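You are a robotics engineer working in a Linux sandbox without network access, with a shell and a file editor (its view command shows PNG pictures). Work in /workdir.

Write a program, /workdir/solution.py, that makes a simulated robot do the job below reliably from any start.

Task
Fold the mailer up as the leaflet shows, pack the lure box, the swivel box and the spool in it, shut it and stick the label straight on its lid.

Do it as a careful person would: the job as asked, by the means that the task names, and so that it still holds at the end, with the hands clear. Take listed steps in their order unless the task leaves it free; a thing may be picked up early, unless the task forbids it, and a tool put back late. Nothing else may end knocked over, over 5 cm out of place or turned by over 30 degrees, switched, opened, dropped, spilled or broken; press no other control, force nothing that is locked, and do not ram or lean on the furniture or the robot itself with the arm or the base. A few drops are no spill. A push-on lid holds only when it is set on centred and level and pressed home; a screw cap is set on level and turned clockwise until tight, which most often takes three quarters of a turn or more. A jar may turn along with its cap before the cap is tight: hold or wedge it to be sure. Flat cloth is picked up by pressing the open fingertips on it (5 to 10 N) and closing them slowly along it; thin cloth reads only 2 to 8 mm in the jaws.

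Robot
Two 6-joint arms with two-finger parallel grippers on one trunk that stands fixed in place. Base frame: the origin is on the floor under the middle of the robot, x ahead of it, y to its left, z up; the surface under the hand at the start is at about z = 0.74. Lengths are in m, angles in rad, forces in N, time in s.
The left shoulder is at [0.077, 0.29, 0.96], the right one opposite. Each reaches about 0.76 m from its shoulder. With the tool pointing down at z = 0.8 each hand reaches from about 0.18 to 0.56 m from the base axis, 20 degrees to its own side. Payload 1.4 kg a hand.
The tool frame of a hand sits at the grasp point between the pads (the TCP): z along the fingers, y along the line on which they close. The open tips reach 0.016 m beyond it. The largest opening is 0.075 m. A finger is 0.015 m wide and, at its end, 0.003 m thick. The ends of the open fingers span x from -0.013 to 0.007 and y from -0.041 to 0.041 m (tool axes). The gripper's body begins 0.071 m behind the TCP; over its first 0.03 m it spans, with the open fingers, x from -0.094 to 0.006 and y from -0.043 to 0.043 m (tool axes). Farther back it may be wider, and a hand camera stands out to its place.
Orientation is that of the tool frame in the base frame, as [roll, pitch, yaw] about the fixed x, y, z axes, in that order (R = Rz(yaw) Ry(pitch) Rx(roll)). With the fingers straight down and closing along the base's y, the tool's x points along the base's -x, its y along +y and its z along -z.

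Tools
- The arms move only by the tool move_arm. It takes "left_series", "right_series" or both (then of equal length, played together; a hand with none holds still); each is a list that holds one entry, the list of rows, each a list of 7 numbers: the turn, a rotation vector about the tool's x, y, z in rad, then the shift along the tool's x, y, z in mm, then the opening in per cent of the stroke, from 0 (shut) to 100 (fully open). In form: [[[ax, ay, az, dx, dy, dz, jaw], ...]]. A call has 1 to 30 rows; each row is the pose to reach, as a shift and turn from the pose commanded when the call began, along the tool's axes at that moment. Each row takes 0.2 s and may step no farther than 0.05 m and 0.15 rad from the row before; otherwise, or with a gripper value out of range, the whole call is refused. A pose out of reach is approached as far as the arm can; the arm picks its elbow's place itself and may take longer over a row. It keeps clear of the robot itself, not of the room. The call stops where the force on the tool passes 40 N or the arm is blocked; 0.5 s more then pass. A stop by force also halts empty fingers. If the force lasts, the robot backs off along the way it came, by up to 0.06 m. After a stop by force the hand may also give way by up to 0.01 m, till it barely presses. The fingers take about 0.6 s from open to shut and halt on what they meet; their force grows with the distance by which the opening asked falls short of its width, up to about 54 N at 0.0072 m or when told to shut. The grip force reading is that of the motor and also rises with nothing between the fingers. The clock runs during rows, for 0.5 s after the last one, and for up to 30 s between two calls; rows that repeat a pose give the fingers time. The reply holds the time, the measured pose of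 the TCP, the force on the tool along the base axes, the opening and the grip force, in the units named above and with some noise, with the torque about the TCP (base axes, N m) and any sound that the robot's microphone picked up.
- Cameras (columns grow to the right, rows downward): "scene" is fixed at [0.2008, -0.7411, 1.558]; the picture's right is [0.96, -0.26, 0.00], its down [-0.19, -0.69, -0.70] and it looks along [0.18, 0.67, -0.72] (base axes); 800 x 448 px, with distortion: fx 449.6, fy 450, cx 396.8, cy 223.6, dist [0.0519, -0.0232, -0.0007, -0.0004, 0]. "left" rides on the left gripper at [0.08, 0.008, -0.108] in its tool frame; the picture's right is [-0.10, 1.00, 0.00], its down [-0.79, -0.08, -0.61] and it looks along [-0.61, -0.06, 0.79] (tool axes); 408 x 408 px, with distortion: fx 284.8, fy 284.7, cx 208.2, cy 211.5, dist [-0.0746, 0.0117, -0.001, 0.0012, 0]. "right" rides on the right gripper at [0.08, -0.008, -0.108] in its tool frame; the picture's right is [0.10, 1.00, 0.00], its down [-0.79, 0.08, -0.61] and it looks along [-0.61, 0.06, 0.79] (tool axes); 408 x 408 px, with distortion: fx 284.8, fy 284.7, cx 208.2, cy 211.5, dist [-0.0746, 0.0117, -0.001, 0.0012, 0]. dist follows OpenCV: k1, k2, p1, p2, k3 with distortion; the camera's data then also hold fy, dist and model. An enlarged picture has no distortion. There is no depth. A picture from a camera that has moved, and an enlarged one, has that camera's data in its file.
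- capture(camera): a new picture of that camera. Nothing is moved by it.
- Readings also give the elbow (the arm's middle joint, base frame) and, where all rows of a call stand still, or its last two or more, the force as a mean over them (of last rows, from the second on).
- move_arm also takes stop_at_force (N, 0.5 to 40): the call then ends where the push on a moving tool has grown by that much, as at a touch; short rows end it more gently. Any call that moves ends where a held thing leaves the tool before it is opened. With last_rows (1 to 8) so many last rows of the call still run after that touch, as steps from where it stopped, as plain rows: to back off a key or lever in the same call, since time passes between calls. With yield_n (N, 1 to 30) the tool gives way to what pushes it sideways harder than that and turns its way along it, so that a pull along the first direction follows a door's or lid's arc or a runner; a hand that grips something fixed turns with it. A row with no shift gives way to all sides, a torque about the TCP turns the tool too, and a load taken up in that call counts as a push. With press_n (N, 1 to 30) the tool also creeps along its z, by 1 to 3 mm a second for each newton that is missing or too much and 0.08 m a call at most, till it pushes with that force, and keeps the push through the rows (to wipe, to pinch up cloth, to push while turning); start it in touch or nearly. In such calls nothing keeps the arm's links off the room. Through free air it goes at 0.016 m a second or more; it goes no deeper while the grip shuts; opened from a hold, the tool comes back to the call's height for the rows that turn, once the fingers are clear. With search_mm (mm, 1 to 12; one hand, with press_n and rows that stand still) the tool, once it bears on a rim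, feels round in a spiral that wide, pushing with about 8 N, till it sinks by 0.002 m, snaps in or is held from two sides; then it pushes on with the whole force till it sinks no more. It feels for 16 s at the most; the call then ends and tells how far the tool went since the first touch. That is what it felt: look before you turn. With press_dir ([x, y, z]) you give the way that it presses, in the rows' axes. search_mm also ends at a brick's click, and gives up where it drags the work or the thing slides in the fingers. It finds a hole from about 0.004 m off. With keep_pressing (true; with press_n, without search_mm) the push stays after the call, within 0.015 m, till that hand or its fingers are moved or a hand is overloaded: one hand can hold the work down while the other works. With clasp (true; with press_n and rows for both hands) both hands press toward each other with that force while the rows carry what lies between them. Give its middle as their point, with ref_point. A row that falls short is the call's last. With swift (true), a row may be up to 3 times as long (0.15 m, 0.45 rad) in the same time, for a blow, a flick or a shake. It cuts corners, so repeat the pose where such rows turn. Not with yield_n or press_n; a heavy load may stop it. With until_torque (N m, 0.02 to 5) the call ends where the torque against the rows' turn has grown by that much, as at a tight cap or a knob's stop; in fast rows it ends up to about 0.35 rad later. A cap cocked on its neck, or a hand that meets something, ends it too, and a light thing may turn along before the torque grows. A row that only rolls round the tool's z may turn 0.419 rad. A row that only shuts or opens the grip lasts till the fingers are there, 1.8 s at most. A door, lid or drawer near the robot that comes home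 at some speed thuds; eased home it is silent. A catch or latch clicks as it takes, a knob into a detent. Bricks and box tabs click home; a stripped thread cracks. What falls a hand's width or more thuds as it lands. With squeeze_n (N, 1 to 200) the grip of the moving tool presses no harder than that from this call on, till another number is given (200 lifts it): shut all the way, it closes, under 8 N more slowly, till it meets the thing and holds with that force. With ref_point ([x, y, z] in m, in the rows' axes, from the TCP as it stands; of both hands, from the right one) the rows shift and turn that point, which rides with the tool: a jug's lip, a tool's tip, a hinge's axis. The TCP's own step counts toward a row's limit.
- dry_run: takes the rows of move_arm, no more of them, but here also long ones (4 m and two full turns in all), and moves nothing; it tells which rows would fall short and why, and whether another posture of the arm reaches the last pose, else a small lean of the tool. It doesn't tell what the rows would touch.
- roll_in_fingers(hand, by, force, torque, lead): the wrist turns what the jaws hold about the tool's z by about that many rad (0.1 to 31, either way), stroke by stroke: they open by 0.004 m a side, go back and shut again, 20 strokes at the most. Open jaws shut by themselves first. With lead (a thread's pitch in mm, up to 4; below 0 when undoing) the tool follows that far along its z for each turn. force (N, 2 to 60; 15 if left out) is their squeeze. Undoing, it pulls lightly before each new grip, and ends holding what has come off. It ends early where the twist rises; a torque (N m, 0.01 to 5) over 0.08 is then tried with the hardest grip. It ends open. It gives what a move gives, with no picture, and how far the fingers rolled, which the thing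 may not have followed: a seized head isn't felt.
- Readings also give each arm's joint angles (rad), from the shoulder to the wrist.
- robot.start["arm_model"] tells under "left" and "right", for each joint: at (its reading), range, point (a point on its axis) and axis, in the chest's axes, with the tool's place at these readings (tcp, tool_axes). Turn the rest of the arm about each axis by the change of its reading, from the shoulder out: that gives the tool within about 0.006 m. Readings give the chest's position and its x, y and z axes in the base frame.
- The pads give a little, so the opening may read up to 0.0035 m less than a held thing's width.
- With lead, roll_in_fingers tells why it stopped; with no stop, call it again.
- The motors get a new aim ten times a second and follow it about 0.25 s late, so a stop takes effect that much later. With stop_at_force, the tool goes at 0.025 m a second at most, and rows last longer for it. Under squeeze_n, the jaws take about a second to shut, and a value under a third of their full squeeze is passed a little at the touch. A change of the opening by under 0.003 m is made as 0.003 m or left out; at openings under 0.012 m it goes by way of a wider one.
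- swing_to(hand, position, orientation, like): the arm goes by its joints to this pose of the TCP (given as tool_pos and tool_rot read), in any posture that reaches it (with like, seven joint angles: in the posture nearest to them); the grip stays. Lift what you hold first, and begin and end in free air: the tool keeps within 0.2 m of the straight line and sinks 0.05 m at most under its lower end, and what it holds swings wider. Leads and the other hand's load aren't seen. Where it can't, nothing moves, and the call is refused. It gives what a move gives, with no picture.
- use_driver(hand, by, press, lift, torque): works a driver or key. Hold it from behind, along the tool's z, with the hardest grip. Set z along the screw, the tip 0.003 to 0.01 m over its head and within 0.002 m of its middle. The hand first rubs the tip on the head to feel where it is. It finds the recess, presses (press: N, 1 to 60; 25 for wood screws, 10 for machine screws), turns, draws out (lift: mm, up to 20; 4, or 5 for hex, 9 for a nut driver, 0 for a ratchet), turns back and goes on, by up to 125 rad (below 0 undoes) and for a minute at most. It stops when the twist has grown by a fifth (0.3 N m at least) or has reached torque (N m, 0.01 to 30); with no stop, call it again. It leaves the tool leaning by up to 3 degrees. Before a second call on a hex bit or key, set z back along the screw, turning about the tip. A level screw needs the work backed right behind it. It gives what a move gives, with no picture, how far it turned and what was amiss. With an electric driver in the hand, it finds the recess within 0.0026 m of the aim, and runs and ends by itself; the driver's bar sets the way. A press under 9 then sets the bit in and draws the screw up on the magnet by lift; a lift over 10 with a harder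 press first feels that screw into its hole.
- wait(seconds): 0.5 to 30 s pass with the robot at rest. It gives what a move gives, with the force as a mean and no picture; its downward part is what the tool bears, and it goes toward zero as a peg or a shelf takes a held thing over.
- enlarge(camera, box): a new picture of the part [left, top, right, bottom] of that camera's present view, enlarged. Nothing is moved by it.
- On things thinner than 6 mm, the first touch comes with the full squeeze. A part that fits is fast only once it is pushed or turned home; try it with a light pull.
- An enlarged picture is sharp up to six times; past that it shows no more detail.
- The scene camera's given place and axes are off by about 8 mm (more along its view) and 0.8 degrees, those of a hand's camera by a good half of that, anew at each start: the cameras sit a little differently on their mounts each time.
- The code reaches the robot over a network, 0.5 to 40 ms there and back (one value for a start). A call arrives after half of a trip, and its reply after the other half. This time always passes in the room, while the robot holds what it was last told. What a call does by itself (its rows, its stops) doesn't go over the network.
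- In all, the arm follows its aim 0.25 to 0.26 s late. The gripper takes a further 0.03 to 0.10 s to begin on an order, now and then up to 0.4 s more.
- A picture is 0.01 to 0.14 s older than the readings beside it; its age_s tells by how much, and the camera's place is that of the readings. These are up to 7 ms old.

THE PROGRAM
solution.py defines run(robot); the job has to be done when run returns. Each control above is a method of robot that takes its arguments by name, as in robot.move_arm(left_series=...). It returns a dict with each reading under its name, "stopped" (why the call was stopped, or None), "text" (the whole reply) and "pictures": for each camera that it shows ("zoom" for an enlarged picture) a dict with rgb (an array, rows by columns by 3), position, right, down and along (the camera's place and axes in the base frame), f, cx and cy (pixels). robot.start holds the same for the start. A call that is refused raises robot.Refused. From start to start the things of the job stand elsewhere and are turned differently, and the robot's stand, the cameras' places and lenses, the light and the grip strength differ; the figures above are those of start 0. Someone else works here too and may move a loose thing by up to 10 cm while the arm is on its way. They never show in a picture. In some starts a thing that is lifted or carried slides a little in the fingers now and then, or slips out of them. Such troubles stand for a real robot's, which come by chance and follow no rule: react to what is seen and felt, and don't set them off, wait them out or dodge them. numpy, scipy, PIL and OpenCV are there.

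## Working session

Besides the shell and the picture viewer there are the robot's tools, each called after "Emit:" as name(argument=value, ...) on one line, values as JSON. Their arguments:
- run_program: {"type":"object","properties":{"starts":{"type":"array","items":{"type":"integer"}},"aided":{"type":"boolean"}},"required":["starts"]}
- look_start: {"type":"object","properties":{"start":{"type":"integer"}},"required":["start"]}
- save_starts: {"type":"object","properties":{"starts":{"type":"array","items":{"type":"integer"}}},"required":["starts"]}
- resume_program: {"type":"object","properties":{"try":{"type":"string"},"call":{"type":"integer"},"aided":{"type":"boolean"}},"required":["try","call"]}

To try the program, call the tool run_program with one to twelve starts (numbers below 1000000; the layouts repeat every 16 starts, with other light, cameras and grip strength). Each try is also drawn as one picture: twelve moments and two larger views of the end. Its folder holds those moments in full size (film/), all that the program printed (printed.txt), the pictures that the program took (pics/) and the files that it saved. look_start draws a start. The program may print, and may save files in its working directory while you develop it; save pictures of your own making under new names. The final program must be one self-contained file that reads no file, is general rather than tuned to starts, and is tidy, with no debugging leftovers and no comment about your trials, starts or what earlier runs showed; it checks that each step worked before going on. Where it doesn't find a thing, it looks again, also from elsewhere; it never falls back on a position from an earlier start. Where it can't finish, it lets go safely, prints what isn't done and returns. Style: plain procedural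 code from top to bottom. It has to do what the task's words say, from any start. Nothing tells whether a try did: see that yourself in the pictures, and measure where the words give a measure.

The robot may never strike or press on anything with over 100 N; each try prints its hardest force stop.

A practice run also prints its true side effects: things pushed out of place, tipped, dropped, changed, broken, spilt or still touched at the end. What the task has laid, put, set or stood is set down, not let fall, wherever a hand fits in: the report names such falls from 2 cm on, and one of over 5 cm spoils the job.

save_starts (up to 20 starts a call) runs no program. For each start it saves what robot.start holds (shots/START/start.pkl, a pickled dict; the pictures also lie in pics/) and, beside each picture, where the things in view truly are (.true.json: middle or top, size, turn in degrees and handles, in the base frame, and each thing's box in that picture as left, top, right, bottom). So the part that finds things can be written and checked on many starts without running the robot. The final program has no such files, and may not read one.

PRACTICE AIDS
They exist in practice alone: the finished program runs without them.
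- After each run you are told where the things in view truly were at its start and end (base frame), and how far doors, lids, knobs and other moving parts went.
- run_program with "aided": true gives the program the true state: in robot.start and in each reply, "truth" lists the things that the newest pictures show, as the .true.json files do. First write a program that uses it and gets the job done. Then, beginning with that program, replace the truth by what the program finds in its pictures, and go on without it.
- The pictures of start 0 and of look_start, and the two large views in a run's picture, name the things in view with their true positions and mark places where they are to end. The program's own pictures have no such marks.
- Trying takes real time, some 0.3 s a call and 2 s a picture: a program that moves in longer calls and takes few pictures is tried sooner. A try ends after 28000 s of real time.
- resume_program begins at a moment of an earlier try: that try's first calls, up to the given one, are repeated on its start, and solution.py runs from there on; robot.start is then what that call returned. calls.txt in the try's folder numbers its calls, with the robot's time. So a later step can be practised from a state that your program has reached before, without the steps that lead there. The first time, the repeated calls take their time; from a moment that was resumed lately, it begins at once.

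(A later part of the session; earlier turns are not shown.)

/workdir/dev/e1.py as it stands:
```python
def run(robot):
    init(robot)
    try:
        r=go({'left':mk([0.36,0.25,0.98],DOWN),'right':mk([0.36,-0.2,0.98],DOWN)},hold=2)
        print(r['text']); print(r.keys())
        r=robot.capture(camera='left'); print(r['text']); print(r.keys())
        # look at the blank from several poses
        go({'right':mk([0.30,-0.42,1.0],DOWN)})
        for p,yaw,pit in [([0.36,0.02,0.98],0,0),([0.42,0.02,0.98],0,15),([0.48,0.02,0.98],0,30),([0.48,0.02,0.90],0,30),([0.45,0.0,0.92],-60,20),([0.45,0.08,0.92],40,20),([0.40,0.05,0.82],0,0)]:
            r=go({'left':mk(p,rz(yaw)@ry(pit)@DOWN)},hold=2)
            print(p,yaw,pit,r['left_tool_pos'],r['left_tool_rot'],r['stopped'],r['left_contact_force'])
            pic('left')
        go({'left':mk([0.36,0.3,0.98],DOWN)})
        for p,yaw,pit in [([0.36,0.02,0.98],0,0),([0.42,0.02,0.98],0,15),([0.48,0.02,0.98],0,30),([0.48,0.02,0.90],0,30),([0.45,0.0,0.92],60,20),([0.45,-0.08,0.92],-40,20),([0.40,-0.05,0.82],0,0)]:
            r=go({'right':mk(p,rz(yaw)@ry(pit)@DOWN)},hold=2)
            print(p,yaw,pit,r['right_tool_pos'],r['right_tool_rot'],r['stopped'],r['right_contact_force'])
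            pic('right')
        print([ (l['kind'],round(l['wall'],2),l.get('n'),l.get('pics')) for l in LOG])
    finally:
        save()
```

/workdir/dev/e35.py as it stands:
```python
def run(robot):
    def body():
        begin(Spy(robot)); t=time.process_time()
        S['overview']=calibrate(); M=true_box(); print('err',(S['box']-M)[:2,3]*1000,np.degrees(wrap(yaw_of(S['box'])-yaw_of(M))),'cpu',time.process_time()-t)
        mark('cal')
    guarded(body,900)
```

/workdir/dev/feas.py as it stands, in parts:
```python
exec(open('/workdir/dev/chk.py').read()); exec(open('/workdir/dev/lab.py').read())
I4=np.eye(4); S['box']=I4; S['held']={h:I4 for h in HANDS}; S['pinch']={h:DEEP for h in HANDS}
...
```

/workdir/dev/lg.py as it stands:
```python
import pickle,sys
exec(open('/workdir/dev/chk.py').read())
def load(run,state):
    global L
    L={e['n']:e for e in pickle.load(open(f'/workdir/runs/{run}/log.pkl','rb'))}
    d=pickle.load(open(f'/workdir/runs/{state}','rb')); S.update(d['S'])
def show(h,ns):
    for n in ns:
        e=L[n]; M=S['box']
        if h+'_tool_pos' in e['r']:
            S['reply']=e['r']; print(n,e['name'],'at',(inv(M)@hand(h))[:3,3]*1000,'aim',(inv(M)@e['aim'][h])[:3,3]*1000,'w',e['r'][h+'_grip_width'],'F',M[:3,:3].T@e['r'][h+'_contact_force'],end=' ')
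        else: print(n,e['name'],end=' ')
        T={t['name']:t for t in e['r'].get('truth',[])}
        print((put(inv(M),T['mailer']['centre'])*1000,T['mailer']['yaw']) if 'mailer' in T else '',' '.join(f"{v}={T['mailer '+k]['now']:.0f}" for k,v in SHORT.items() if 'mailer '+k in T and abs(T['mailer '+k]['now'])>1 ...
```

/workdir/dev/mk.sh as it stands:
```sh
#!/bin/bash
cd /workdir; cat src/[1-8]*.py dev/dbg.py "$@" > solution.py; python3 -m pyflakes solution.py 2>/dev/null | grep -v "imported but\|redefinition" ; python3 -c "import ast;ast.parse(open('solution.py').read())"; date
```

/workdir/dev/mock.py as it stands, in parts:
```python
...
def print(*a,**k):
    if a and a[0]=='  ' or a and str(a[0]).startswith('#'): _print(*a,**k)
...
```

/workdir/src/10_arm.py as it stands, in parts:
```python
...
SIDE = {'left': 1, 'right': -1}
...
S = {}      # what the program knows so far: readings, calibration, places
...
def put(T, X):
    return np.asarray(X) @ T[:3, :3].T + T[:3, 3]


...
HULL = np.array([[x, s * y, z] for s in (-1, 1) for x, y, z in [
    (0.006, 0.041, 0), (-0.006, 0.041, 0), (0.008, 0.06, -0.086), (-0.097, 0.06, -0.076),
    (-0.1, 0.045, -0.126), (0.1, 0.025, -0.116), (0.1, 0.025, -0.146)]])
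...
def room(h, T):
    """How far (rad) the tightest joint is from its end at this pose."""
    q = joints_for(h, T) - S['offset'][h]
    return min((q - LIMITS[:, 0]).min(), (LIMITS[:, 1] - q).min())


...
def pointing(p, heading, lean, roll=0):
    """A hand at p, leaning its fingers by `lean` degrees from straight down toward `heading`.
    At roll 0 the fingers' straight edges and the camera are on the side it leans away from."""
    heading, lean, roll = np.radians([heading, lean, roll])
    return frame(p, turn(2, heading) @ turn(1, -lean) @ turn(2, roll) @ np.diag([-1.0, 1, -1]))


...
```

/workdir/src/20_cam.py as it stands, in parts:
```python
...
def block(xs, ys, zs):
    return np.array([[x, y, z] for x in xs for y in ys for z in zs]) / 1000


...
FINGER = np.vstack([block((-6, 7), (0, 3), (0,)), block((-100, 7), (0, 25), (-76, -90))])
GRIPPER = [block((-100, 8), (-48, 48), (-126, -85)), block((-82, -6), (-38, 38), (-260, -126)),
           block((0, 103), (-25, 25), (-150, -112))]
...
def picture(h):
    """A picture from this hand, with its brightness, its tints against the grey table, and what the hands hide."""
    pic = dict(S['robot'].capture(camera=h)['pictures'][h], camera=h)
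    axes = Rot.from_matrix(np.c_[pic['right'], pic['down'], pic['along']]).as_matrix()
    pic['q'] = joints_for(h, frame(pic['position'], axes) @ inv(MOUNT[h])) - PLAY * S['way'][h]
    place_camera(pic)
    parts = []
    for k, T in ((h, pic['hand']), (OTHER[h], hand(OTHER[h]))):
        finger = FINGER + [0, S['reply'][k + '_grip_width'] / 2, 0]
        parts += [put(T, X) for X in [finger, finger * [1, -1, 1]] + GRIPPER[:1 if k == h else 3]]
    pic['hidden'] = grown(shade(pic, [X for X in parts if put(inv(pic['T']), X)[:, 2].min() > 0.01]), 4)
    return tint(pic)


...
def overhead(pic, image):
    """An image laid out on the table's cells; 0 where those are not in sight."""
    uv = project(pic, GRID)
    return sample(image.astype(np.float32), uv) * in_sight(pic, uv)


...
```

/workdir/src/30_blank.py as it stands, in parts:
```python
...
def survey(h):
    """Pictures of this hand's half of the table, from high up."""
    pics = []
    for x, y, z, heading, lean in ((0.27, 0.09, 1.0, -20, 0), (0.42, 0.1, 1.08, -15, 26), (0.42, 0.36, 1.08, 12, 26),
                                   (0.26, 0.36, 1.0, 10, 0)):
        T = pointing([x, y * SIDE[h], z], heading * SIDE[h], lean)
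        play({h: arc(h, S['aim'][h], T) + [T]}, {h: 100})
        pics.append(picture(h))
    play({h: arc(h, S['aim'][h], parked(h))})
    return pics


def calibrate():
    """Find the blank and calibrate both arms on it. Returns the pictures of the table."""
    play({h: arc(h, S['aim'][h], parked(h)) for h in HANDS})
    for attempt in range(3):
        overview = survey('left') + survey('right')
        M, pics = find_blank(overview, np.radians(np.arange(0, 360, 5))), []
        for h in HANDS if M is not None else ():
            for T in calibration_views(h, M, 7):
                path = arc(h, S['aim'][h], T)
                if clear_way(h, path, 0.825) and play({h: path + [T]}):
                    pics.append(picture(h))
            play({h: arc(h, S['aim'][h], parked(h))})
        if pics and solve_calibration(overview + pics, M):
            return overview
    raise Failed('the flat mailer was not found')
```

View /workdir/v/m.png

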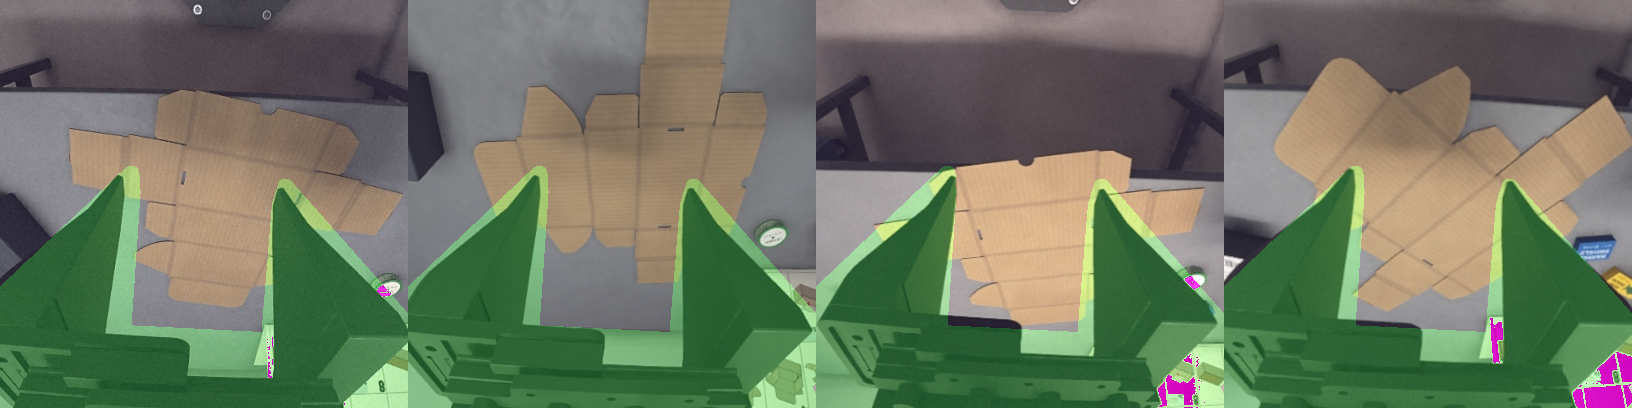

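```bash
cd /workdir && python3 - <<'E'
s=open('src/20_cam.py').read()
s=s.replace("block((-100, 8), (-48, 48), (-126, -85))","block((-100, 8), (-48, 48), (-126, -78))").replace("> 0.01]), 4)","> 0.01]), 5)")
open('src/20_cam.py','w').write(s)
s=open('src/30_blank.py').read()
s=s.replace("""((0.27, 0.09, 1.0, -20, 0), (0.42, 0.1, 1.08, -15, 26), (0.42, 0.36, 1.08, 12, 26),
                                   (0.26, 0.36, 1.0, 10, 0))""","""((0.28, 0.09, 0.97, -20, 0), (0.42, 0.1, 1.05, -15, 26), (0.42, 0.36, 1.06, 12, 26),
                                   (0.28, 0.36, 0.975, 10, 0))""")
open('src/30_blank.py','w').write(s)
E
cat > /tmp/a.py <<'E'
exec(open('/workdir/dev/chk.py').read())
h='left'
for x, y, z, heading, lean in ((0.28, 0.09, 0.97, -20, 0), (0.42, 0.1, 1.05, -15, 26), (0.42, 0.36, 1.06, 12, 26),(0.28, 0.36, 0.975, 10, 0)):
    T = pointing([x, y * SIDE[h], z], heading * SIDE[h], lean); print(np.degrees(room(h,T)).round(),put(T,HULL)[:,0].min().round(3),end='; ')
E
python3 /tmp/a.py; dev/mk.sh dev/e35.py
```

```text
9.0 0.177; 16.0 0.265; 17.0 0.264; 10.0 0.177; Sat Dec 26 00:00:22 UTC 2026
```

Emit:
run_program(starts=[1,2,3,5,7,8,11,12], aided=true)

```text
start 1: the program ran to its end; ended at 87 s after 47 calls; force stops 0; side effects: none; picture: runs/066_start1/film.png
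truly, at the start (base frame, m): mailer middle [0.478, -0.111, 0.741], turned -173.0 degrees; lure box middle [0.569, 0.213, 0.748], turned 32.0 degrees; mailer inside top [0.479, -0.115, 0.743], turned -173.0 degrees; swivel box middle [0.404, 0.155, 0.748], turned 34.0 degrees; spool middle [0.563, 0.09, 0.748], turned -62.0 degrees; label middle [0.341, -0.488, 0.815], turned -94.0 degrees; mailer right back ear middle [0.378, -0.205, 0.741], turned to 0.0 degrees (shut 90.0, open 0.0); mailer right wall top middle [0.31, -0.13, 0.741], turned to 0.0 degrees (shut 90.0, open 0.0); mailer right outer wall middle [0.349, -0.126, 0.741], turned to -0.0 degrees (shut 90.0, open 0.0); mailer right lid wing middle [0.39, -0.287, 0.741], turned to 0.0 degrees (shut 90.0, open 0.0); mailer right inner wall middle [0.271, -0.135, 0.741], turned to 0.0 degrees (shut 90.0, open 0.0); mailer right front ear middle [0.359, -0.042, 0.741], turned to -0.0 degrees (shut 90.0, open 0.0); mailer back wall middle [0.488, -0.194, 0.741], turned to -0.0 degrees (shut 90.0, open 0.0); mailer lid middle [0.497, -0.276, 0.741], turned to -0.0 degrees (shut 90.0, open 0.0); mailer front wall middle [0.469, -0.028, 0.741], turned to -0.0 degrees (shut 90.0, open 0.0); mailer tuck flap middle [0.507, -0.354, 0.741], turned to -0.0 degrees (shut 90.0, open 0.0)
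truly, at the end (base frame, m): mailer middle [0.478, -0.111, 0.741], turned -173.0 degrees; lure box middle [0.569, 0.213, 0.748], turned 32.0 degrees; mailer inside top [0.479, -0.115, 0.743], turned -173.0 degrees; swivel box middle [0.404, 0.155, 0.748], turned 34.0 degrees; spool middle [0.563, 0.09, 0.748], turned -62.0 degrees; label middle [0.341, -0.488, 0.815], turned -94.0 degrees; label feeder middle [0.391, -0.492, 0.777], turned -94.0 degrees; mailer right lid wing middle [0.39, -0.287, 0.741], turned to 0.0 degrees (shut 90.0, open 0.0); mailer tuck flap middle [0.507, -0.354, 0.741], turned to -0.0 degrees (shut 90.0, open 0.0); mailer right back ear middle [0.378, -0.205, 0.741], turned to 0.0 degrees (shut 90.0, open 0.0); mailer lid middle [0.497, -0.276, 0.741], turned to -0.0 degrees (shut 90.0, open 0.0); mailer right inner wall middle [0.271, -0.135, 0.741], turned to 0.0 degrees (shut 90.0, open 0.0); mailer right wall top middle [0.31, -0.13, 0.741], turned to 0.0 degrees (shut 90.0, open 0.0); mailer right outer wall middle [0.349, -0.126, 0.741], turned to -0.0 degrees (shut 90.0, open 0.0); mailer back wall middle [0.488, -0.194, 0.741], turned to -0.0 degrees (shut 90.0, open 0.0); mailer left lid wing middle [0.605, -0.262, 0.741], turned to 0.0 degrees (shut 90.0, open 0.0)
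truly, parts that move: mailer right back ear turns from 90 (shut) to 0 (open) degrees: 0 at the start, 0 to 0 on the way, 0 at the end; mailer right wall top turns from 90 (shut) to 0 (open) degrees: 0 at the start, 0 to 0 on the way, 0 at the end; mailer right outer wall turns from 90 (shut) to 0 (open) degrees: -0 at the start, -0 to -0 on the way, -0 at the end; mailer right lid wing turns from 90 (shut) to 0 (open) degrees: 0 at the start, 0 to 0 on the way, 0 at the end; mailer right inner wall turns from 90 (shut) to 0 (open) degrees: 0 at the start, 0 to 0 on the way, 0 at the end; mailer right front ear turns from 90 (shut) to 0 (open) degrees: -0 at the start, -0 to -0 on the way, -0 at the end; mailer back wall turns from 90 (shut) to 0 (open) degrees: -0 at the start, -0 to -0 on the way, -0 at the end; mailer lid turns from 90 (shut) to 0 (open) degrees: -0 at the start, -0 to -0 on the way, -0 at the end
  ! 20 stopped in row 4 (left hand): the arm was blocked; the commanded pose is now the measured one []
cal [0.7 1.7 0.5 0.7 0.3 0.7 0.6 0.5 0.6 0.5 0.6 0.6 0.7 0.8 0.8 0.5 0.4] [ 479.9 -115.3 -173.7]
err [ 1.9 -4.3] -0.6705981651455002 cpu 2.636548375
== mark cal 47

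start 2: the program ran to its end; ended at 79 s after 41 calls; force stops 0; side effects: none; picture: runs/066_start2/film.png
truly, at the start (base frame, m): mailer middle [0.468, -0.023, 0.741], turned -80.0 degrees; lure box middle [0.467, 0.388, 0.748], turned -25.0 degrees; mailer inside top [0.472, -0.023, 0.743], turned -80.0 degrees; swivel box middle [0.696, 0.338, 0.748], turned -46.0 degrees; spool middle [0.581, 0.271, 0.748], turned 166.0 degrees; label middle [0.647, -0.343, 0.815], turned -63.0 degrees; mailer left inner wall middle [0.432, 0.182, 0.741], turned to 0.0 degrees (shut 90.0, open 0.0); mailer front wall middle [0.386, -0.038, 0.741], turned to -0.0 degrees (shut 90.0, open 0.0); mailer left wall top middle [0.439, 0.144, 0.741], turned to 0.0 degrees (shut 90.0, open 0.0); mailer left front ear middle [0.368, 0.072, 0.741], turned to -0.0 degrees (shut 90.0, open 0.0); mailer right front ear middle [0.406, -0.147, 0.741], turned to -0.0 degrees (shut 90.0, open 0.0); mailer left outer wall middle [0.446, 0.105, 0.741], turned to -0.0 degrees (shut 90.0, open 0.0); mailer left back ear middle [0.53, 0.1, 0.741], turned to 0.0 degrees (shut 90.0, open 0.0); mailer right outer wall middle [0.49, -0.151, 0.741], turned to -0.0 degrees (shut 90.0, open 0.0); mailer right wall top middle [0.497, -0.191, 0.741], turned to 0.0 degrees (shut 90.0, open 0.0); mailer back wall middle [0.551, -0.009, 0.741], turned to -0.0 degrees (shut 90.0, open 0.0)
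truly, at the end (base frame, m): mailer middle [0.468, -0.023, 0.741], turned -80.0 degrees; lure box middle [0.467, 0.388, 0.748], turned -25.0 degrees; mailer inside top [0.472, -0.023, 0.743], turned -80.0 degrees; swivel box middle [0.696, 0.338, 0.748], turned -46.0 degrees; spool middle [0.581, 0.271, 0.748], turned 166.0 degrees; label middle [0.647, -0.343, 0.815], turned -63.0 degrees; mailer left inner wall middle [0.432, 0.182, 0.741], turned to 0.0 degrees (shut 90.0, open 0.0); mailer right inner wall middle [0.504, -0.229, 0.741], turned to 0.0 degrees (shut 90.0, open 0.0); mailer right front ear middle [0.406, -0.147, 0.741], turned to -0.0 degrees (shut 90.0, open 0.0); mailer left wall top middle [0.439, 0.144, 0.741], turned to 0.0 degrees (shut 90.0, open 0.0); mailer right wall top middle [0.497, -0.191, 0.741], turned to 0.0 degrees (shut 90.0, open 0.0); mailer right outer wall middle [0.49, -0.151, 0.741], turned to -0.0 degrees (shut 90.0, open 0.0); mailer left outer wall middle [0.446, 0.105, 0.741], turned to -0.0 degrees (shut 90.0, open 0.0); mailer left front ear middle [0.368, 0.072, 0.741], turned to -0.0 degrees (shut 90.0, open 0.0)
truly, parts that move: mailer left inner wall turns from 90 (shut) to 0 (open) degrees: 0 at the start, 0 to 0 on the way, 0 at the end; mailer front wall turns from 90 (shut) to 0 (open) degrees: -0 at the start, -0 to -0 on the way, -0 at the end; mailer left wall top turns from 90 (shut) to 0 (open) degrees: 0 at the start, 0 to 0 on the way, 0 at the end; mailer left front ear turns from 90 (shut) to 0 (open) degrees: -0 at the start, -0 to -0 on the way, -0 at the end; mailer right front ear turns from 90 (shut) to 0 (open) degrees: -0 at the start, -0 to -0 on the way, -0 at the end; mailer left outer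 wall turns from 90 (shut) to 0 (open) degrees: -0 at the start, -0 to -0 on the way, -0 at the end; mailer left back ear turns from 90 (shut) to 0 (open) degrees: 0 at the start, 0 to 0 on the way, 0 at the end; mailer right outer wall turns from 90 (shut) to 0 (open) degrees: -0 at the start, -0 to -0 on the way, -0 at the end
cal [0.2 0.8 1.9 0.6 0.8 1.1 0.7 0.8 0.8 0.4 0.6 0.6 0.8 0.4] [469.2 -22.3 -79. ]
err [1.2 0.7] 1.000452681674794 cpu 2.393333068
== mark cal 41

start 3: the program ran to its end; ended at 90 s after 50 calls; force stops 0; side effects: none; picture: runs/066_start3/film.png
truly, at the start (base frame, m): mailer middle [0.52, -0.037, 0.741], turned 140.0 degrees; lure box middle [0.631, 0.274, 0.748], turned -120.0 degrees; mailer inside top [0.518, -0.04, 0.743], turned 140.0 degrees; swivel box middle [0.541, 0.171, 0.748], turned -83.0 degrees; spool middle [0.429, 0.295, 0.748], turned 16.0 degrees; label middle [0.536, -0.369, 0.815], turned -104.0 degrees; mailer right lid wing middle [0.331, -0.092, 0.741], turned to 0.0 degrees (shut 90.0, open 0.0); mailer right inner wall middle [0.361, 0.098, 0.741], turned to 0.0 degrees (shut 90.0, open 0.0); mailer right back ear middle [0.382, -0.028, 0.741], turned to 0.0 degrees (shut 90.0, open 0.0); mailer lid middle [0.412, -0.164, 0.741], turned to -0.0 degrees (shut 90.0, open 0.0); mailer tuck flap middle [0.361, -0.224, 0.741], turned to -0.0 degrees (shut 90.0, open 0.0); mailer right wall top middle [0.391, 0.073, 0.741], turned to 0.0 degrees (shut 90.0, open 0.0); mailer back wall middle [0.466, -0.101, 0.741], turned to -0.0 degrees (shut 90.0, open 0.0); mailer right outer wall middle [0.421, 0.047, 0.741], turned to -0.0 degrees (shut 90.0, open 0.0); mailer right front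 ear middle [0.489, 0.097, 0.741], turned to -0.0 degrees (shut 90.0, open 0.0); mailer left lid wing middle [0.496, -0.233, 0.741], turned to 0.0 degrees (shut 90.0, open 0.0)
truly, at the end (base frame, m): mailer middle [0.52, -0.037, 0.741], turned 140.0 degrees; lure box middle [0.631, 0.274, 0.748], turned -120.0 degrees; mailer inside top [0.518, -0.04, 0.743], turned 140.0 degrees; swivel box middle [0.541, 0.171, 0.748], turned -83.0 degrees; spool middle [0.429, 0.295, 0.748], turned 16.0 degrees; label middle [0.536, -0.369, 0.815], turned -104.0 degrees; mailer tuck flap middle [0.361, -0.224, 0.741], turned to -0.0 degrees (shut 90.0, open 0.0); label feeder middle [0.585, -0.38, 0.777], turned -104.0 degrees; mailer left lid wing middle [0.496, -0.233, 0.741], turned to 0.0 degrees (shut 90.0, open 0.0); mailer lid middle [0.412, -0.164, 0.741], turned to -0.0 degrees (shut 90.0, open 0.0); mailer right lid wing middle [0.331, -0.092, 0.741], turned to 0.0 degrees (shut 90.0, open 0.0); mailer right inner wall middle [0.361, 0.098, 0.741], turned to 0.0 degrees (shut 90.0, open 0.0); mailer left back ear middle [0.551, -0.172, 0.741], turned to 0.0 degrees (shut 90.0, open 0.0); mailer back wall middle [0.466, -0.101, 0.741], turned to -0.0 degrees (shut 90.0, open 0.0)
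truly, parts that move: mailer right lid wing turns from 90 (shut) to 0 (open) degrees: 0 at the start, 0 to 0 on the way, 0 at the end; mailer right inner wall turns from 90 (shut) to 0 (open) degrees: 0 at the start, 0 to 0 on the way, 0 at the end; mailer right back ear turns from 90 (shut) to 0 (open) degrees: 0 at the start, 0 to 0 on the way, 0 at the end; mailer lid turns from 90 (shut) to 0 (open) degrees: -0 at the start, -0 to -0 on the way, -0 at the end; mailer tuck flap turns from 90 (shut) to 0 (open) degrees: -0 at the start, -0 to -0 on the way, -0 at the end; mailer right wall top turns from 90 (shut) to 0 (open) degrees: 0 at the start, 0 to 0 on the way, 0 at the end; mailer back wall turns from 90 (shut) to 0 (open) degrees: -0 at the start, -0 to -0 on the way, -0 at the end; mailer right outer wall turns from 90 (shut) to 0 (open) degrees: -0 at the start, -0 to -0 on the way, -0 at the end
cal [0.9 1.5 0.4 0.8 1.7 0.4 0.4 1.2 0.2 0.7 0.3 0.2 0.7 0.6 0.6 0.6 0.7 0.4 0.3] [524.6 -42.3 138.9]
err [ 4.6 -5.3] -1.0735057162210697 cpu 2.787718807
== mark cal 50

start 5: the program ran to its end; ended at 87 s after 47 calls; force stops 0; side effects: none; picture: runs/066_start5/film.png
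truly, at the start (base frame, m): mailer middle [0.428, -0.165, 0.741], turned -49.0 degrees; lure box middle [0.413, 0.134, 0.748], turned -22.0 degrees; mailer inside top [0.431, -0.162, 0.743], turned -49.0 degrees; swivel box middle [0.597, 0.122, 0.748], turned 15.0 degrees; spool middle [0.527, 0.292, 0.748], turned 44.0 degrees; label middle [0.396, -0.54, 0.815], turned -66.0 degrees; mailer left inner wall middle [0.293, -0.006, 0.741], turned to 0.0 degrees (shut 90.0, open 0.0); mailer left wall top middle [0.318, -0.036, 0.741], turned to 0.0 degrees (shut 90.0, open 0.0); mailer front wall middle [0.365, -0.219, 0.741], turned to -0.0 degrees (shut 90.0, open 0.0); mailer left back ear middle [0.419, -0.027, 0.741], turned to 0.0 degrees (shut 90.0, open 0.0); mailer left outer wall middle [0.344, -0.066, 0.741], turned to -0.0 degrees (shut 90.0, open 0.0); mailer left lid wing middle [0.483, 0.024, 0.741], turned to 0.0 degrees (shut 90.0, open 0.0); mailer right front ear middle [0.438, -0.303, 0.741], turned to -0.0 degrees (shut 90.0, open 0.0); mailer left front ear middle [0.294, -0.134, 0.741], turned to -0.0 degrees (shut 90.0, open 0.0); mailer right outer wall middle [0.513, -0.264, 0.741], turned to -0.0 degrees (shut 90.0, open 0.0); mailer right wall top middle [0.539, -0.294, 0.741], turned to 0.0 degrees (shut 90.0, open 0.0)
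truly, at the end (base frame, m): mailer middle [0.428, -0.165, 0.741], turned -49.0 degrees; lure box middle [0.413, 0.134, 0.748], turned -22.0 degrees; mailer inside top [0.431, -0.162, 0.743], turned -49.0 degrees; swivel box middle [0.597, 0.122, 0.748], turned 15.0 degrees; spool middle [0.527, 0.292, 0.748], turned 44.0 degrees; label middle [0.396, -0.54, 0.815], turned -66.0 degrees; label feeder middle [0.442, -0.52, 0.777], turned -66.0 degrees; mailer right front ear middle [0.438, -0.303, 0.741], turned to -0.0 degrees (shut 90.0, open 0.0); mailer front wall middle [0.365, -0.219, 0.741], turned to -0.0 degrees (shut 90.0, open 0.0); mailer right outer wall middle [0.513, -0.264, 0.741], turned to -0.0 degrees (shut 90.0, open 0.0); mailer right wall top middle [0.539, -0.294, 0.741], turned to 0.0 degrees (shut 90.0, open 0.0); mailer left front ear middle [0.294, -0.134, 0.741], turned to -0.0 degrees (shut 90.0, open 0.0); mailer right inner wall middle [0.564, -0.324, 0.741], turned to 0.0 degrees (shut 90.0, open 0.0); mailer right back ear middle [0.563, -0.196, 0.741], turned to 0.0 degrees (shut 90.0, open 0.0); mailer left outer wall middle [0.344, -0.066, 0.741], turned to -0.0 degrees (shut 90.0, open 0.0); mailer back wall middle [0.492, -0.11, 0.741], turned to -0.0 degrees (shut 90.0, open 0.0)
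truly, parts that move: mailer left inner wall turns from 90 (shut) to 0 (open) degrees: 0 at the start, 0 to 0 on the way, 0 at the end; mailer left wall top turns from 90 (shut) to 0 (open) degrees: 0 at the start, 0 to 0 on the way, 0 at the end; mailer front wall turns from 90 (shut) to 0 (open) degrees: -0 at the start, -0 to -0 on the way, -0 at the end; mailer left back ear turns from 90 (shut) to 0 (open) degrees: 0 at the start, 0 to 0 on the way, 0 at the end; mailer left outer wall turns from 90 (shut) to 0 (open) degrees: -0 at the start, -0 to -0 on the way, -0 at the end; mailer left lid wing turns from 90 (shut) to 0 (open) degrees: 0 at the start, 0 to 0 on the way, 0 at the end; mailer right front ear turns from 90 (shut) to 0 (open) degrees: -0 at the start, -0 to -0 on the way, -0 at the end; mailer left front ear turns from 90 (shut) to 0 (open) degrees: -0 at the start, -0 to -0 on the way, -0 at the end
cal [0.9 1.1 0.4 0.5 0.3 0.3 0.9 0.4 0.5 0.5 0.9 1.4 0.6 0.4 0.4 0.9 0.5] [ 422.8 -160.5  -48.4]
err [-5.2  4.5] 0.611215606640917 cpu 2.748525264
== mark cal 47

start 7: the program ran to its end; ended at 93 s after 50 calls; force stops 0; side effects: none; picture: runs/066_start7/film.png
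truly, at the start (base frame, m): mailer middle [0.538, -0.045, 0.741], turned 93.0 degrees; lure box middle [0.337, 0.262, 0.748], turned 108.0 degrees; mailer inside top [0.534, -0.045, 0.743], turned 93.0 degrees; swivel box middle [0.433, 0.248, 0.748], turned -110.0 degrees; spool middle [0.616, 0.317, 0.748], turned 53.0 degrees; label middle [0.435, -0.435, 0.815], turned -57.0 degrees; mailer right lid wing middle [0.368, 0.055, 0.741], turned to 0.0 degrees (shut 90.0, open 0.0); label feeder middle [0.477, -0.408, 0.777], turned -57.0 degrees; mailer right back ear middle [0.45, 0.062, 0.741], turned to 0.0 degrees (shut 90.0, open 0.0); mailer tuck flap middle [0.293, -0.057, 0.741], turned to -0.0 degrees (shut 90.0, open 0.0); mailer lid middle [0.371, -0.053, 0.741], turned to -0.0 degrees (shut 90.0, open 0.0); mailer right inner wall middle [0.528, 0.164, 0.741], turned to 0.0 degrees (shut 90.0, open 0.0); mailer right wall top middle [0.53, 0.125, 0.741], turned to 0.0 degrees (shut 90.0, open 0.0); mailer right outer wall middle [0.531, 0.085, 0.741], turned to -0.0 degrees (shut 90.0, open 0.0); mailer back wall middle [0.453, -0.049, 0.741], turned to -0.0 degrees (shut 90.0, open 0.0); mailer left lid wing middle [0.378, -0.161, 0.741], turned to 0.0 degrees (shut 90.0, open 0.0)
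truly, at the end (base frame, m): mailer middle [0.538, -0.045, 0.741], turned 93.0 degrees; lure box middle [0.337, 0.262, 0.748], turned 108.0 degrees; mailer inside top [0.534, -0.045, 0.743], turned 93.0 degrees; swivel box middle [0.433, 0.248, 0.748], turned -110.0 degrees; spool middle [0.616, 0.317, 0.748], turned 53.0 degrees; label middle [0.435, -0.435, 0.815], turned -57.0 degrees; label feeder middle [0.477, -0.408, 0.777], turned -57.0 degrees; mailer left lid wing middle [0.378, -0.161, 0.741], turned to 0.0 degrees (shut 90.0, open 0.0); mailer left inner wall middle [0.547, -0.253, 0.741], turned to 0.0 degrees (shut 90.0, open 0.0); mailer left back ear middle [0.46, -0.16, 0.741], turned to 0.0 degrees (shut 90.0, open 0.0); mailer left wall top middle [0.546, -0.215, 0.741], turned to 0.0 degrees (shut 90.0, open 0.0); mailer right inner wall middle [0.528, 0.164, 0.741], turned to 0.0 degrees (shut 90.0, open 0.0); mailer left outer wall middle [0.544, -0.175, 0.741], turned to -0.0 degrees (shut 90.0, open 0.0); mailer tuck flap middle [0.293, -0.057, 0.741], turned to -0.0 degrees (shut 90.0, open 0.0); mailer right lid wing middle [0.368, 0.055, 0.741], turned to 0.0 degrees (shut 90.0, open 0.0)
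truly, parts that move: mailer right lid wing turns from 90 (shut) to 0 (open) degrees: 0 at the start, 0 to 0 on the way, 0 at the end; mailer right back ear turns from 90 (shut) to 0 (open) degrees: 0 at the start, 0 to 0 on the way, 0 at the end; mailer tuck flap turns from 90 (shut) to 0 (open) degrees: -0 at the start, -0 to -0 on the way, -0 at the end; mailer lid turns from 90 (shut) to 0 (open) degrees: -0 at the start, -0 to -0 on the way, -0 at the end; mailer right inner wall turns from 90 (shut) to 0 (open) degrees: 0 at the start, 0 to 0 on the way, 0 at the end; mailer right wall top turns from 90 (shut) to 0 (open) degrees: 0 at the start, 0 to 0 on the way, 0 at the end; mailer right outer wall turns from 90 (shut) to 0 (open) degrees: -0 at the start, -0 to -0 on the way, -0 at the end; mailer back wall turns from 90 (shut) to 0 (open) degrees: -0 at the start, -0 to -0 on the way, -0 at the end
cal [1.2 0.4 0.4 0.4 0.4 0.3 0.6 0.3 0.6 0.6 0.5 0.3 0.3 0.8 1.1 0.8 0.5 0.5] [532.8 -35.7  93.9]
err [-5.2  9.3] 0.8985116689242205 cpu 2.851320086
== mark cal 50

start 8: the program ran to its end; ended at 86 s after 46 calls; force stops 0; side effects: none; picture: runs/066_start8/film.png
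truly, at the start (base frame, m): mailer middle [0.434, -0.073, 0.741], turned -96.0 degrees; lure box middle [0.389, 0.353, 0.748], turned 65.0 degrees; mailer inside top [0.438, -0.073, 0.743], turned -96.0 degrees; swivel box middle [0.439, 0.245, 0.748], turned -84.0 degrees; spool middle [0.568, 0.205, 0.748], turned 86.0 degrees; label middle [0.548, -0.396, 0.815], turned -98.0 degrees; mailer right front ear middle [0.34, -0.174, 0.741], turned to -0.0 degrees (shut 90.0, open 0.0); mailer front wall middle [0.351, -0.064, 0.741], turned to -0.0 degrees (shut 90.0, open 0.0); mailer left front ear middle [0.365, 0.046, 0.741], turned to -0.0 degrees (shut 90.0, open 0.0); mailer right outer wall middle [0.42, -0.202, 0.741], turned to -0.0 degrees (shut 90.0, open 0.0); mailer left inner wall middle [0.457, 0.135, 0.741], turned to 0.0 degrees (shut 90.0, open 0.0); mailer left wall top middle [0.453, 0.096, 0.741], turned to 0.0 degrees (shut 90.0, open 0.0); mailer right wall top middle [0.416, -0.242, 0.741], turned to 0.0 degrees (shut 90.0, open 0.0); mailer left outer wall middle [0.449, 0.057, 0.741], turned to -0.0 degrees (shut 90.0, open 0.0); mailer right inner wall middle [0.412, -0.28, 0.741], turned to 0.0 degrees (shut 90.0, open 0.0); mailer right back ear middle [0.504, -0.192, 0.741], turned to 0.0 degrees (shut 90.0, open 0.0)
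truly, at the end (base frame, m): mailer middle [0.434, -0.073, 0.741], turned -96.0 degrees; lure box middle [0.389, 0.353, 0.748], turned 65.0 degrees; mailer inside top [0.438, -0.073, 0.743], turned -96.0 degrees; swivel box middle [0.439, 0.245, 0.748], turned -84.0 degrees; spool middle [0.568, 0.205, 0.748], turned 86.0 degrees; label middle [0.548, -0.396, 0.815], turned -98.0 degrees; mailer right inner wall middle [0.412, -0.28, 0.741], turned to 0.0 degrees (shut 90.0, open 0.0); mailer right wall top middle [0.416, -0.242, 0.741], turned to 0.0 degrees (shut 90.0, open 0.0); mailer right front ear middle [0.34, -0.174, 0.741], turned to -0.0 degrees (shut 90.0, open 0.0); mailer right outer wall middle [0.42, -0.202, 0.741], turned to -0.0 degrees (shut 90.0, open 0.0); label feeder middle [0.598, -0.403, 0.777], turned -98.0 degrees; mailer right back ear middle [0.504, -0.192, 0.741], turned to 0.0 degrees (shut 90.0, open 0.0); mailer left inner wall middle [0.457, 0.135, 0.741], turned to 0.0 degrees (shut 90.0, open 0.0); mailer left wall top middle [0.453, 0.096, 0.741], turned to 0.0 degrees (shut 90.0, open 0.0); mailer front wall middle [0.351, -0.064, 0.741], turned to -0.0 degrees (shut 90.0, open 0.0); mailer left front ear middle [0.365, 0.046, 0.741], turned to -0.0 degrees (shut 90.0, open 0.0)
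truly, parts that move: mailer right front ear turns from 90 (shut) to 0 (open) degrees: -0 at the start, -0 to -0 on the way, -0 at the end; mailer front wall turns from 90 (shut) to 0 (open) degrees: -0 at the start, -0 to -0 on the way, -0 at the end; mailer left front ear turns from 90 (shut) to 0 (open) degrees: -0 at the start, -0 to -0 on the way, -0 at the end; mailer right outer wall turns from 90 (shut) to 0 (open) degrees: -0 at the start, -0 to -0 on the way, -0 at the end; mailer left inner wall turns from 90 (shut) to 0 (open) degrees: 0 at the start, 0 to 0 on the way, 0 at the end; mailer left wall top turns from 90 (shut) to 0 (open) degrees: 0 at the start, 0 to 0 on the way, 0 at the end; mailer right wall top turns from 90 (shut) to 0 (open) degrees: 0 at the start, 0 to 0 on the way, 0 at the end; mailer left outer wall turns from 90 (shut) to 0 (open) degrees: -0 at the start, -0 to -0 on the way, -0 at the end
cal [1.3 0.9 0.2 0.3 0.6 0.9 0.5 0.6 1.2 0.9 0.6 0.5 0.5 0.8 0.6 0.3 0.7] [431.1 -62.8 -94.5]
err [-2.9 10.2] 1.500340878008434 cpu 2.734908344
== mark cal 46

start 11: the program ran to its end; ended at 87 s after 49 calls; force stops 0; side effects: none; picture: runs/066_start11/film.png
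truly, at the start (base frame, m): mailer middle [0.464, -0.08, 0.741], turned 133.0 degrees; lure box middle [0.46, 0.147, 0.748], turned -136.0 degrees; mailer inside top [0.461, -0.083, 0.743], turned 133.0 degrees; swivel box middle [0.447, 0.373, 0.748], turned 174.0 degrees; spool middle [0.69, 0.203, 0.748], turned 169.0 degrees; label middle [0.515, -0.387, 0.815], turned -68.0 degrees; mailer right inner wall middle [0.322, 0.073, 0.741], turned to -0.0 degrees (shut 90.0, open 0.0); mailer right lid wing middle [0.269, -0.113, 0.741], turned to -0.0 degrees (shut 90.0, open 0.0); mailer right wall top middle [0.349, 0.044, 0.741], turned to -0.0 degrees (shut 90.0, open 0.0); mailer lid middle [0.342, -0.193, 0.741], turned to -0.0 degrees (shut 90.0, open 0.0); mailer right back ear middle [0.328, -0.055, 0.741], turned to 0.0 degrees (shut 90.0, open 0.0); mailer tuck flap middle [0.284, -0.247, 0.741], turned to -0.0 degrees (shut 90.0, open 0.0); mailer back wall middle [0.402, -0.138, 0.741], turned to -0.0 degrees (shut 90.0, open 0.0); mailer right front ear middle [0.449, 0.057, 0.741], turned to -0.0 degrees (shut 90.0, open 0.0); mailer right outer wall middle [0.376, 0.015, 0.741], turned to -0.0 degrees (shut 90.0, open 0.0); mailer left lid wing middle [0.417, -0.272, 0.741], turned to 0.0 degrees (shut 90.0, open 0.0)
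truly, at the end (base frame, m): mailer middle [0.464, -0.08, 0.741], turned 133.0 degrees; lure box middle [0.46, 0.147, 0.748], turned -136.0 degrees; mailer inside top [0.461, -0.083, 0.743], turned 133.0 degrees; swivel box middle [0.447, 0.373, 0.748], turned 174.0 degrees; spool middle [0.69, 0.203, 0.748], turned 169.0 degrees; label middle [0.515, -0.387, 0.815], turned -68.0 degrees; mailer tuck flap middle [0.284, -0.247, 0.741], turned to -0.0 degrees (shut 90.0, open 0.0); mailer left lid wing middle [0.417, -0.272, 0.741], turned to 0.0 degrees (shut 90.0, open 0.0); mailer lid middle [0.342, -0.193, 0.741], turned to -0.0 degrees (shut 90.0, open 0.0); label feeder middle [0.561, -0.367, 0.777], turned -68.0 degrees; mailer left back ear middle [0.479, -0.218, 0.741], turned to 0.0 degrees (shut 90.0, open 0.0); mailer right lid wing middle [0.269, -0.113, 0.741], turned to -0.0 degrees (shut 90.0, open 0.0); mailer back wall middle [0.402, -0.138, 0.741], turned to -0.0 degrees (shut 90.0, open 0.0); mailer right inner wall middle [0.322, 0.073, 0.741], turned to -0.0 degrees (shut 90.0, open 0.0); mailer left outer wall middle [0.552, -0.176, 0.741], turned to -0.0 degrees (shut 90.0, open 0.0); mailer left wall top middle [0.579, -0.205, 0.741], turned to 0.0 degrees (shut 90.0, open 0.0)
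truly, parts that move: mailer right inner wall turns from 90 (shut) to 0 (open) degrees: -0 at the start, -0 to -0 on the way, -0 at the end; mailer right lid wing turns from 90 (shut) to 0 (open) degrees: -0 at the start, -0 to -0 on the way, -0 at the end; mailer right wall top turns from 90 (shut) to 0 (open) degrees: -0 at the start, -0 to -0 on the way, -0 at the end; mailer lid turns from 90 (shut) to 0 (open) degrees: -0 at the start, -0 to -0 on the way, -0 at the end; mailer right back ear turns from 90 (shut) to 0 (open) degrees: 0 at the start, 0 to 0 on the way, 0 at the end; mailer tuck flap turns from 90 (shut) to 0 (open) degrees: -0 at the start, -0 to -0 on the way, -0 at the end; mailer back wall turns from 90 (shut) to 0 (open) degrees: -0 at the start, -0 to -0 on the way, -0 at the end; mailer right front ear turns from 90 (shut) to 0 (open) degrees: -0 at the start, -0 to -0 on the way, -0 at the end
cal [0.7 1.1 0.5 0.4 0.7 0.6 0.7 0.3 0.7 0.7 0.4 0.5 0.7 0.8 0.6 0.6 0.4 0.6] [468.3 -74.  133.9]
err [4.3 6. ] 0.8927992862744697 cpu 2.526711047
== mark cal 49

start 12: the program ran to its end; ended at 89 s after 44 calls; force stops 0; side effects: none; picture: runs/066_start12/film.png
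truly, at the start (base frame, m): mailer middle [0.422, -0.01, 0.741], turned -121.0 degrees; lure box middle [0.414, 0.343, 0.748], turned 18.0 degrees; mailer inside top [0.426, -0.012, 0.743], turned -121.0 degrees; swivel box middle [0.518, 0.367, 0.748], turned -161.0 degrees; spool middle [0.338, 0.221, 0.748], turned 131.0 degrees; label middle [0.492, -0.314, 0.815], turned -64.0 degrees; mailer right front ear middle [0.294, -0.061, 0.741], turned to -0.0 degrees (shut 90.0, open 0.0); mailer right outer wall middle [0.354, -0.121, 0.741], turned to -0.0 degrees (shut 90.0, open 0.0); mailer right wall top middle [0.334, -0.155, 0.741], turned to 0.0 degrees (shut 90.0, open 0.0); mailer right inner wall middle [0.313, -0.188, 0.741], turned to 0.0 degrees (shut 90.0, open 0.0); mailer front wall middle [0.351, 0.034, 0.741], turned to -0.0 degrees (shut 90.0, open 0.0); mailer right back ear middle [0.435, -0.147, 0.741], turned to 0.0 degrees (shut 90.0, open 0.0); mailer back wall middle [0.494, -0.054, 0.741], turned to -0.0 degrees (shut 90.0, open 0.0); mailer left front ear middle [0.41, 0.128, 0.741], turned to -0.0 degrees (shut 90.0, open 0.0); mailer right lid wing middle [0.506, -0.188, 0.741], turned to 0.0 degrees (shut 90.0, open 0.0); mailer lid middle [0.564, -0.096, 0.741], turned to -0.0 degrees (shut 90.0, open 0.0)
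truly, at the end (base frame, m): mailer middle [0.422, -0.01, 0.741], turned -121.0 degrees; mailer inside top [0.426, -0.012, 0.743], turned -121.0 degrees; spool middle [0.338, 0.221, 0.748], turned 131.0 degrees; label middle [0.492, -0.314, 0.815], turned -64.0 degrees; mailer right inner wall middle [0.313, -0.188, 0.741], turned to 0.0 degrees (shut 90.0, open 0.0); label feeder middle [0.537, -0.292, 0.777], turned -64.0 degrees; mailer right wall top middle [0.334, -0.155, 0.741], turned to 0.0 degrees (shut 90.0, open 0.0); mailer right outer wall middle [0.354, -0.121, 0.741], turned to -0.0 degrees (shut 90.0, open 0.0); mailer right back ear middle [0.435, -0.147, 0.741], turned to 0.0 degrees (shut 90.0, open 0.0); mailer right lid wing middle [0.506, -0.188, 0.741], turned to 0.0 degrees (shut 90.0, open 0.0); mailer left front ear middle [0.41, 0.128, 0.741], turned to -0.0 degrees (shut 90.0, open 0.0); mailer right front ear middle [0.294, -0.061, 0.741], turned to -0.0 degrees (shut 90.0, open 0.0); mailer left inner wall middle [0.531, 0.168, 0.741], turned to 0.0 degrees (shut 90.0, open 0.0); mailer left wall top middle [0.511, 0.135, 0.741], turned to 0.0 degrees (shut 90.0, open 0.0)
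truly, parts that move: mailer right front ear turns from 90 (shut) to 0 (open) degrees: -0 at the start, -0 to -0 on the way, -0 at the end; mailer right outer wall turns from 90 (shut) to 0 (open) degrees: -0 at the start, -0 to -0 on the way, -0 at the end; mailer right wall top turns from 90 (shut) to 0 (open) degrees: 0 at the start, 0 to 0 on the way, 0 at the end; mailer right inner wall turns from 90 (shut) to 0 (open) degrees: 0 at the start, 0 to 0 on the way, 0 at the end; mailer front wall turns from 90 (shut) to 0 (open) degrees: -0 at the start, -0 to -0 on the way, -0 at the end; mailer right back ear turns from 90 (shut) to 0 (open) degrees: 0 at the start, 0 to 0 on the way, 0 at the end; mailer back wall turns from 90 (shut) to 0 (open) degrees: -0 at the start, -0 to -0 on the way, -0 at the end; mailer left front ear turns from 90 (shut) to 0 (open) degrees: -0 at the start, -0 to -0 on the way, -0 at the end
cal [0.5 1.  0.4 0.5 1.2 0.8 0.7 0.5 0.5 0.4 0.5 0.5 1.  0.5 0.4 0.6] [ 424.   -13.8 -122.5]
err [ 2.  -3.8] -1.4418283214330785 cpu 2.5075295619999998
== mark cal 44
```

```bash
cd /workdir && cat > /tmp/a.py <<'E'
exec(open('/workdir/dev/lg.py').read())
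load('066_start1','066_start1/state_cal.pkl')
np.set_printoptions(precision=3)
for n in (9,18,19,20,21,22):
    e=L[n]; r=e['r']; print(n,e['name'],r.get('left_tool_pos'),r.get('left_tool_rot'),r.get('left_contact_force'),r.get('left_joint angles'),e['order']['left'],r.get('time'))
print(L[20]['r']['text'][:600])
ims=[]
for k in (1,2,3,5,7,8,11,12):
    d=pickle.load(open(f'runs/066_start{k}/state_cal.pkl','rb')); S.update(d['S'])
    num=0;den=0
    for p in S['overview']:
        w=overhead(p,np.ones((408,408))); num=num+np.dstack([overhead(p,p['rgb'][...,c]) for c in range(3)]); den=den+w
    im=np.uint8(num/np.maximum(den,1e-3)[...,None])[::-1,::-1].copy(); cv2.putText(im,str(k),(5,20),0,0.7,(255,255,0),2); ims.append(im)
cv2.imwrite('v/m.png',np.vstack([np.hstack(ims[:4]),np.hstack(ims[4:])])[...,::-1])
E
python3 /tmp/a.py
```

```text
9 capture None None None None [-0.259 -0.018  1.796  1.369  1.557 -0.088] None
18 capture None None None None [-0.596  0.116  1.867  1.174  1.557  0.016] None
19 move_arm [0.2814, 0.4005, 0.9637] [-3.065, -0.004, -2.674] [3.1, -20.8, 10.2] [-0.478, 0.063, 0.0, 1.829, 1.255, 1.494, -0.009] [-0.596  0.116  1.867  1.174  1.557  0.016] 31.0
20 move_arm [0.2822, 0.3985, 0.9576] [-3.077, -0.061, -2.73] [3.6, -0.1, -1.3] [-0.452, 0.119, 0.0, 1.803, 1.285, 1.51, -0.04] [ 0.837  0.773  1.046  0.999  1.742 -0.952] 32.6
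21 swing_to [0.2817, 0.398, 0.9576] [-3.075, -0.065, -2.731] [-0.7, -0.9, -1.3] [-0.452, 0.12, 0.0, 1.803, 1.286, 1.508, -0.042] [ 0.837  0.773  1.046  0.999  1.742 -0.952] 33.3
22 move_arm [0.5262, -0.0064, 0.8779] [2.854, 0.119, 0.953] [-7.5, 4.7, -1.3] [0.627, 0.963, 0.0, 0.84, 1.047, 1.459, -1.527] [ 0.634  0.993  0.811  1.031  1.455 -1.552] 39.9
time: 32.6
left_tool_pos: [0.2822, 0.3985, 0.9576]
left_tool_rot: [-3.077, -0.061, -2.73]
left_contact_force: [3.6, -0.1, -1.3]
left_wrist_torque: [0.08, 0.06, -0.13]
left_grip_width: 0.075
left_grip_force: 0.1
left_joint angles: [-0.452, 0.119, 0.0, 1.803, 1.285, 1.51, -0.04]
left_elbow: [0.1061, 0.322, 1.2221]
right_tool_pos: [0.2714, -0.441, 0.9457]
right_tool_rot: [3.138, 0.002, 2.554]
right_contact_force: [0.1, -0.3, -0.4]
right_wrist_torque: [-0.03, -0.04, 0.01]
right_grip_width: 0.075
right_grip_force: 0.0
right_joint angles: [-0.59, 0.106, 0.0, 1.848, 1.183, 1.567, 0.0]
right_elbow: [0
```

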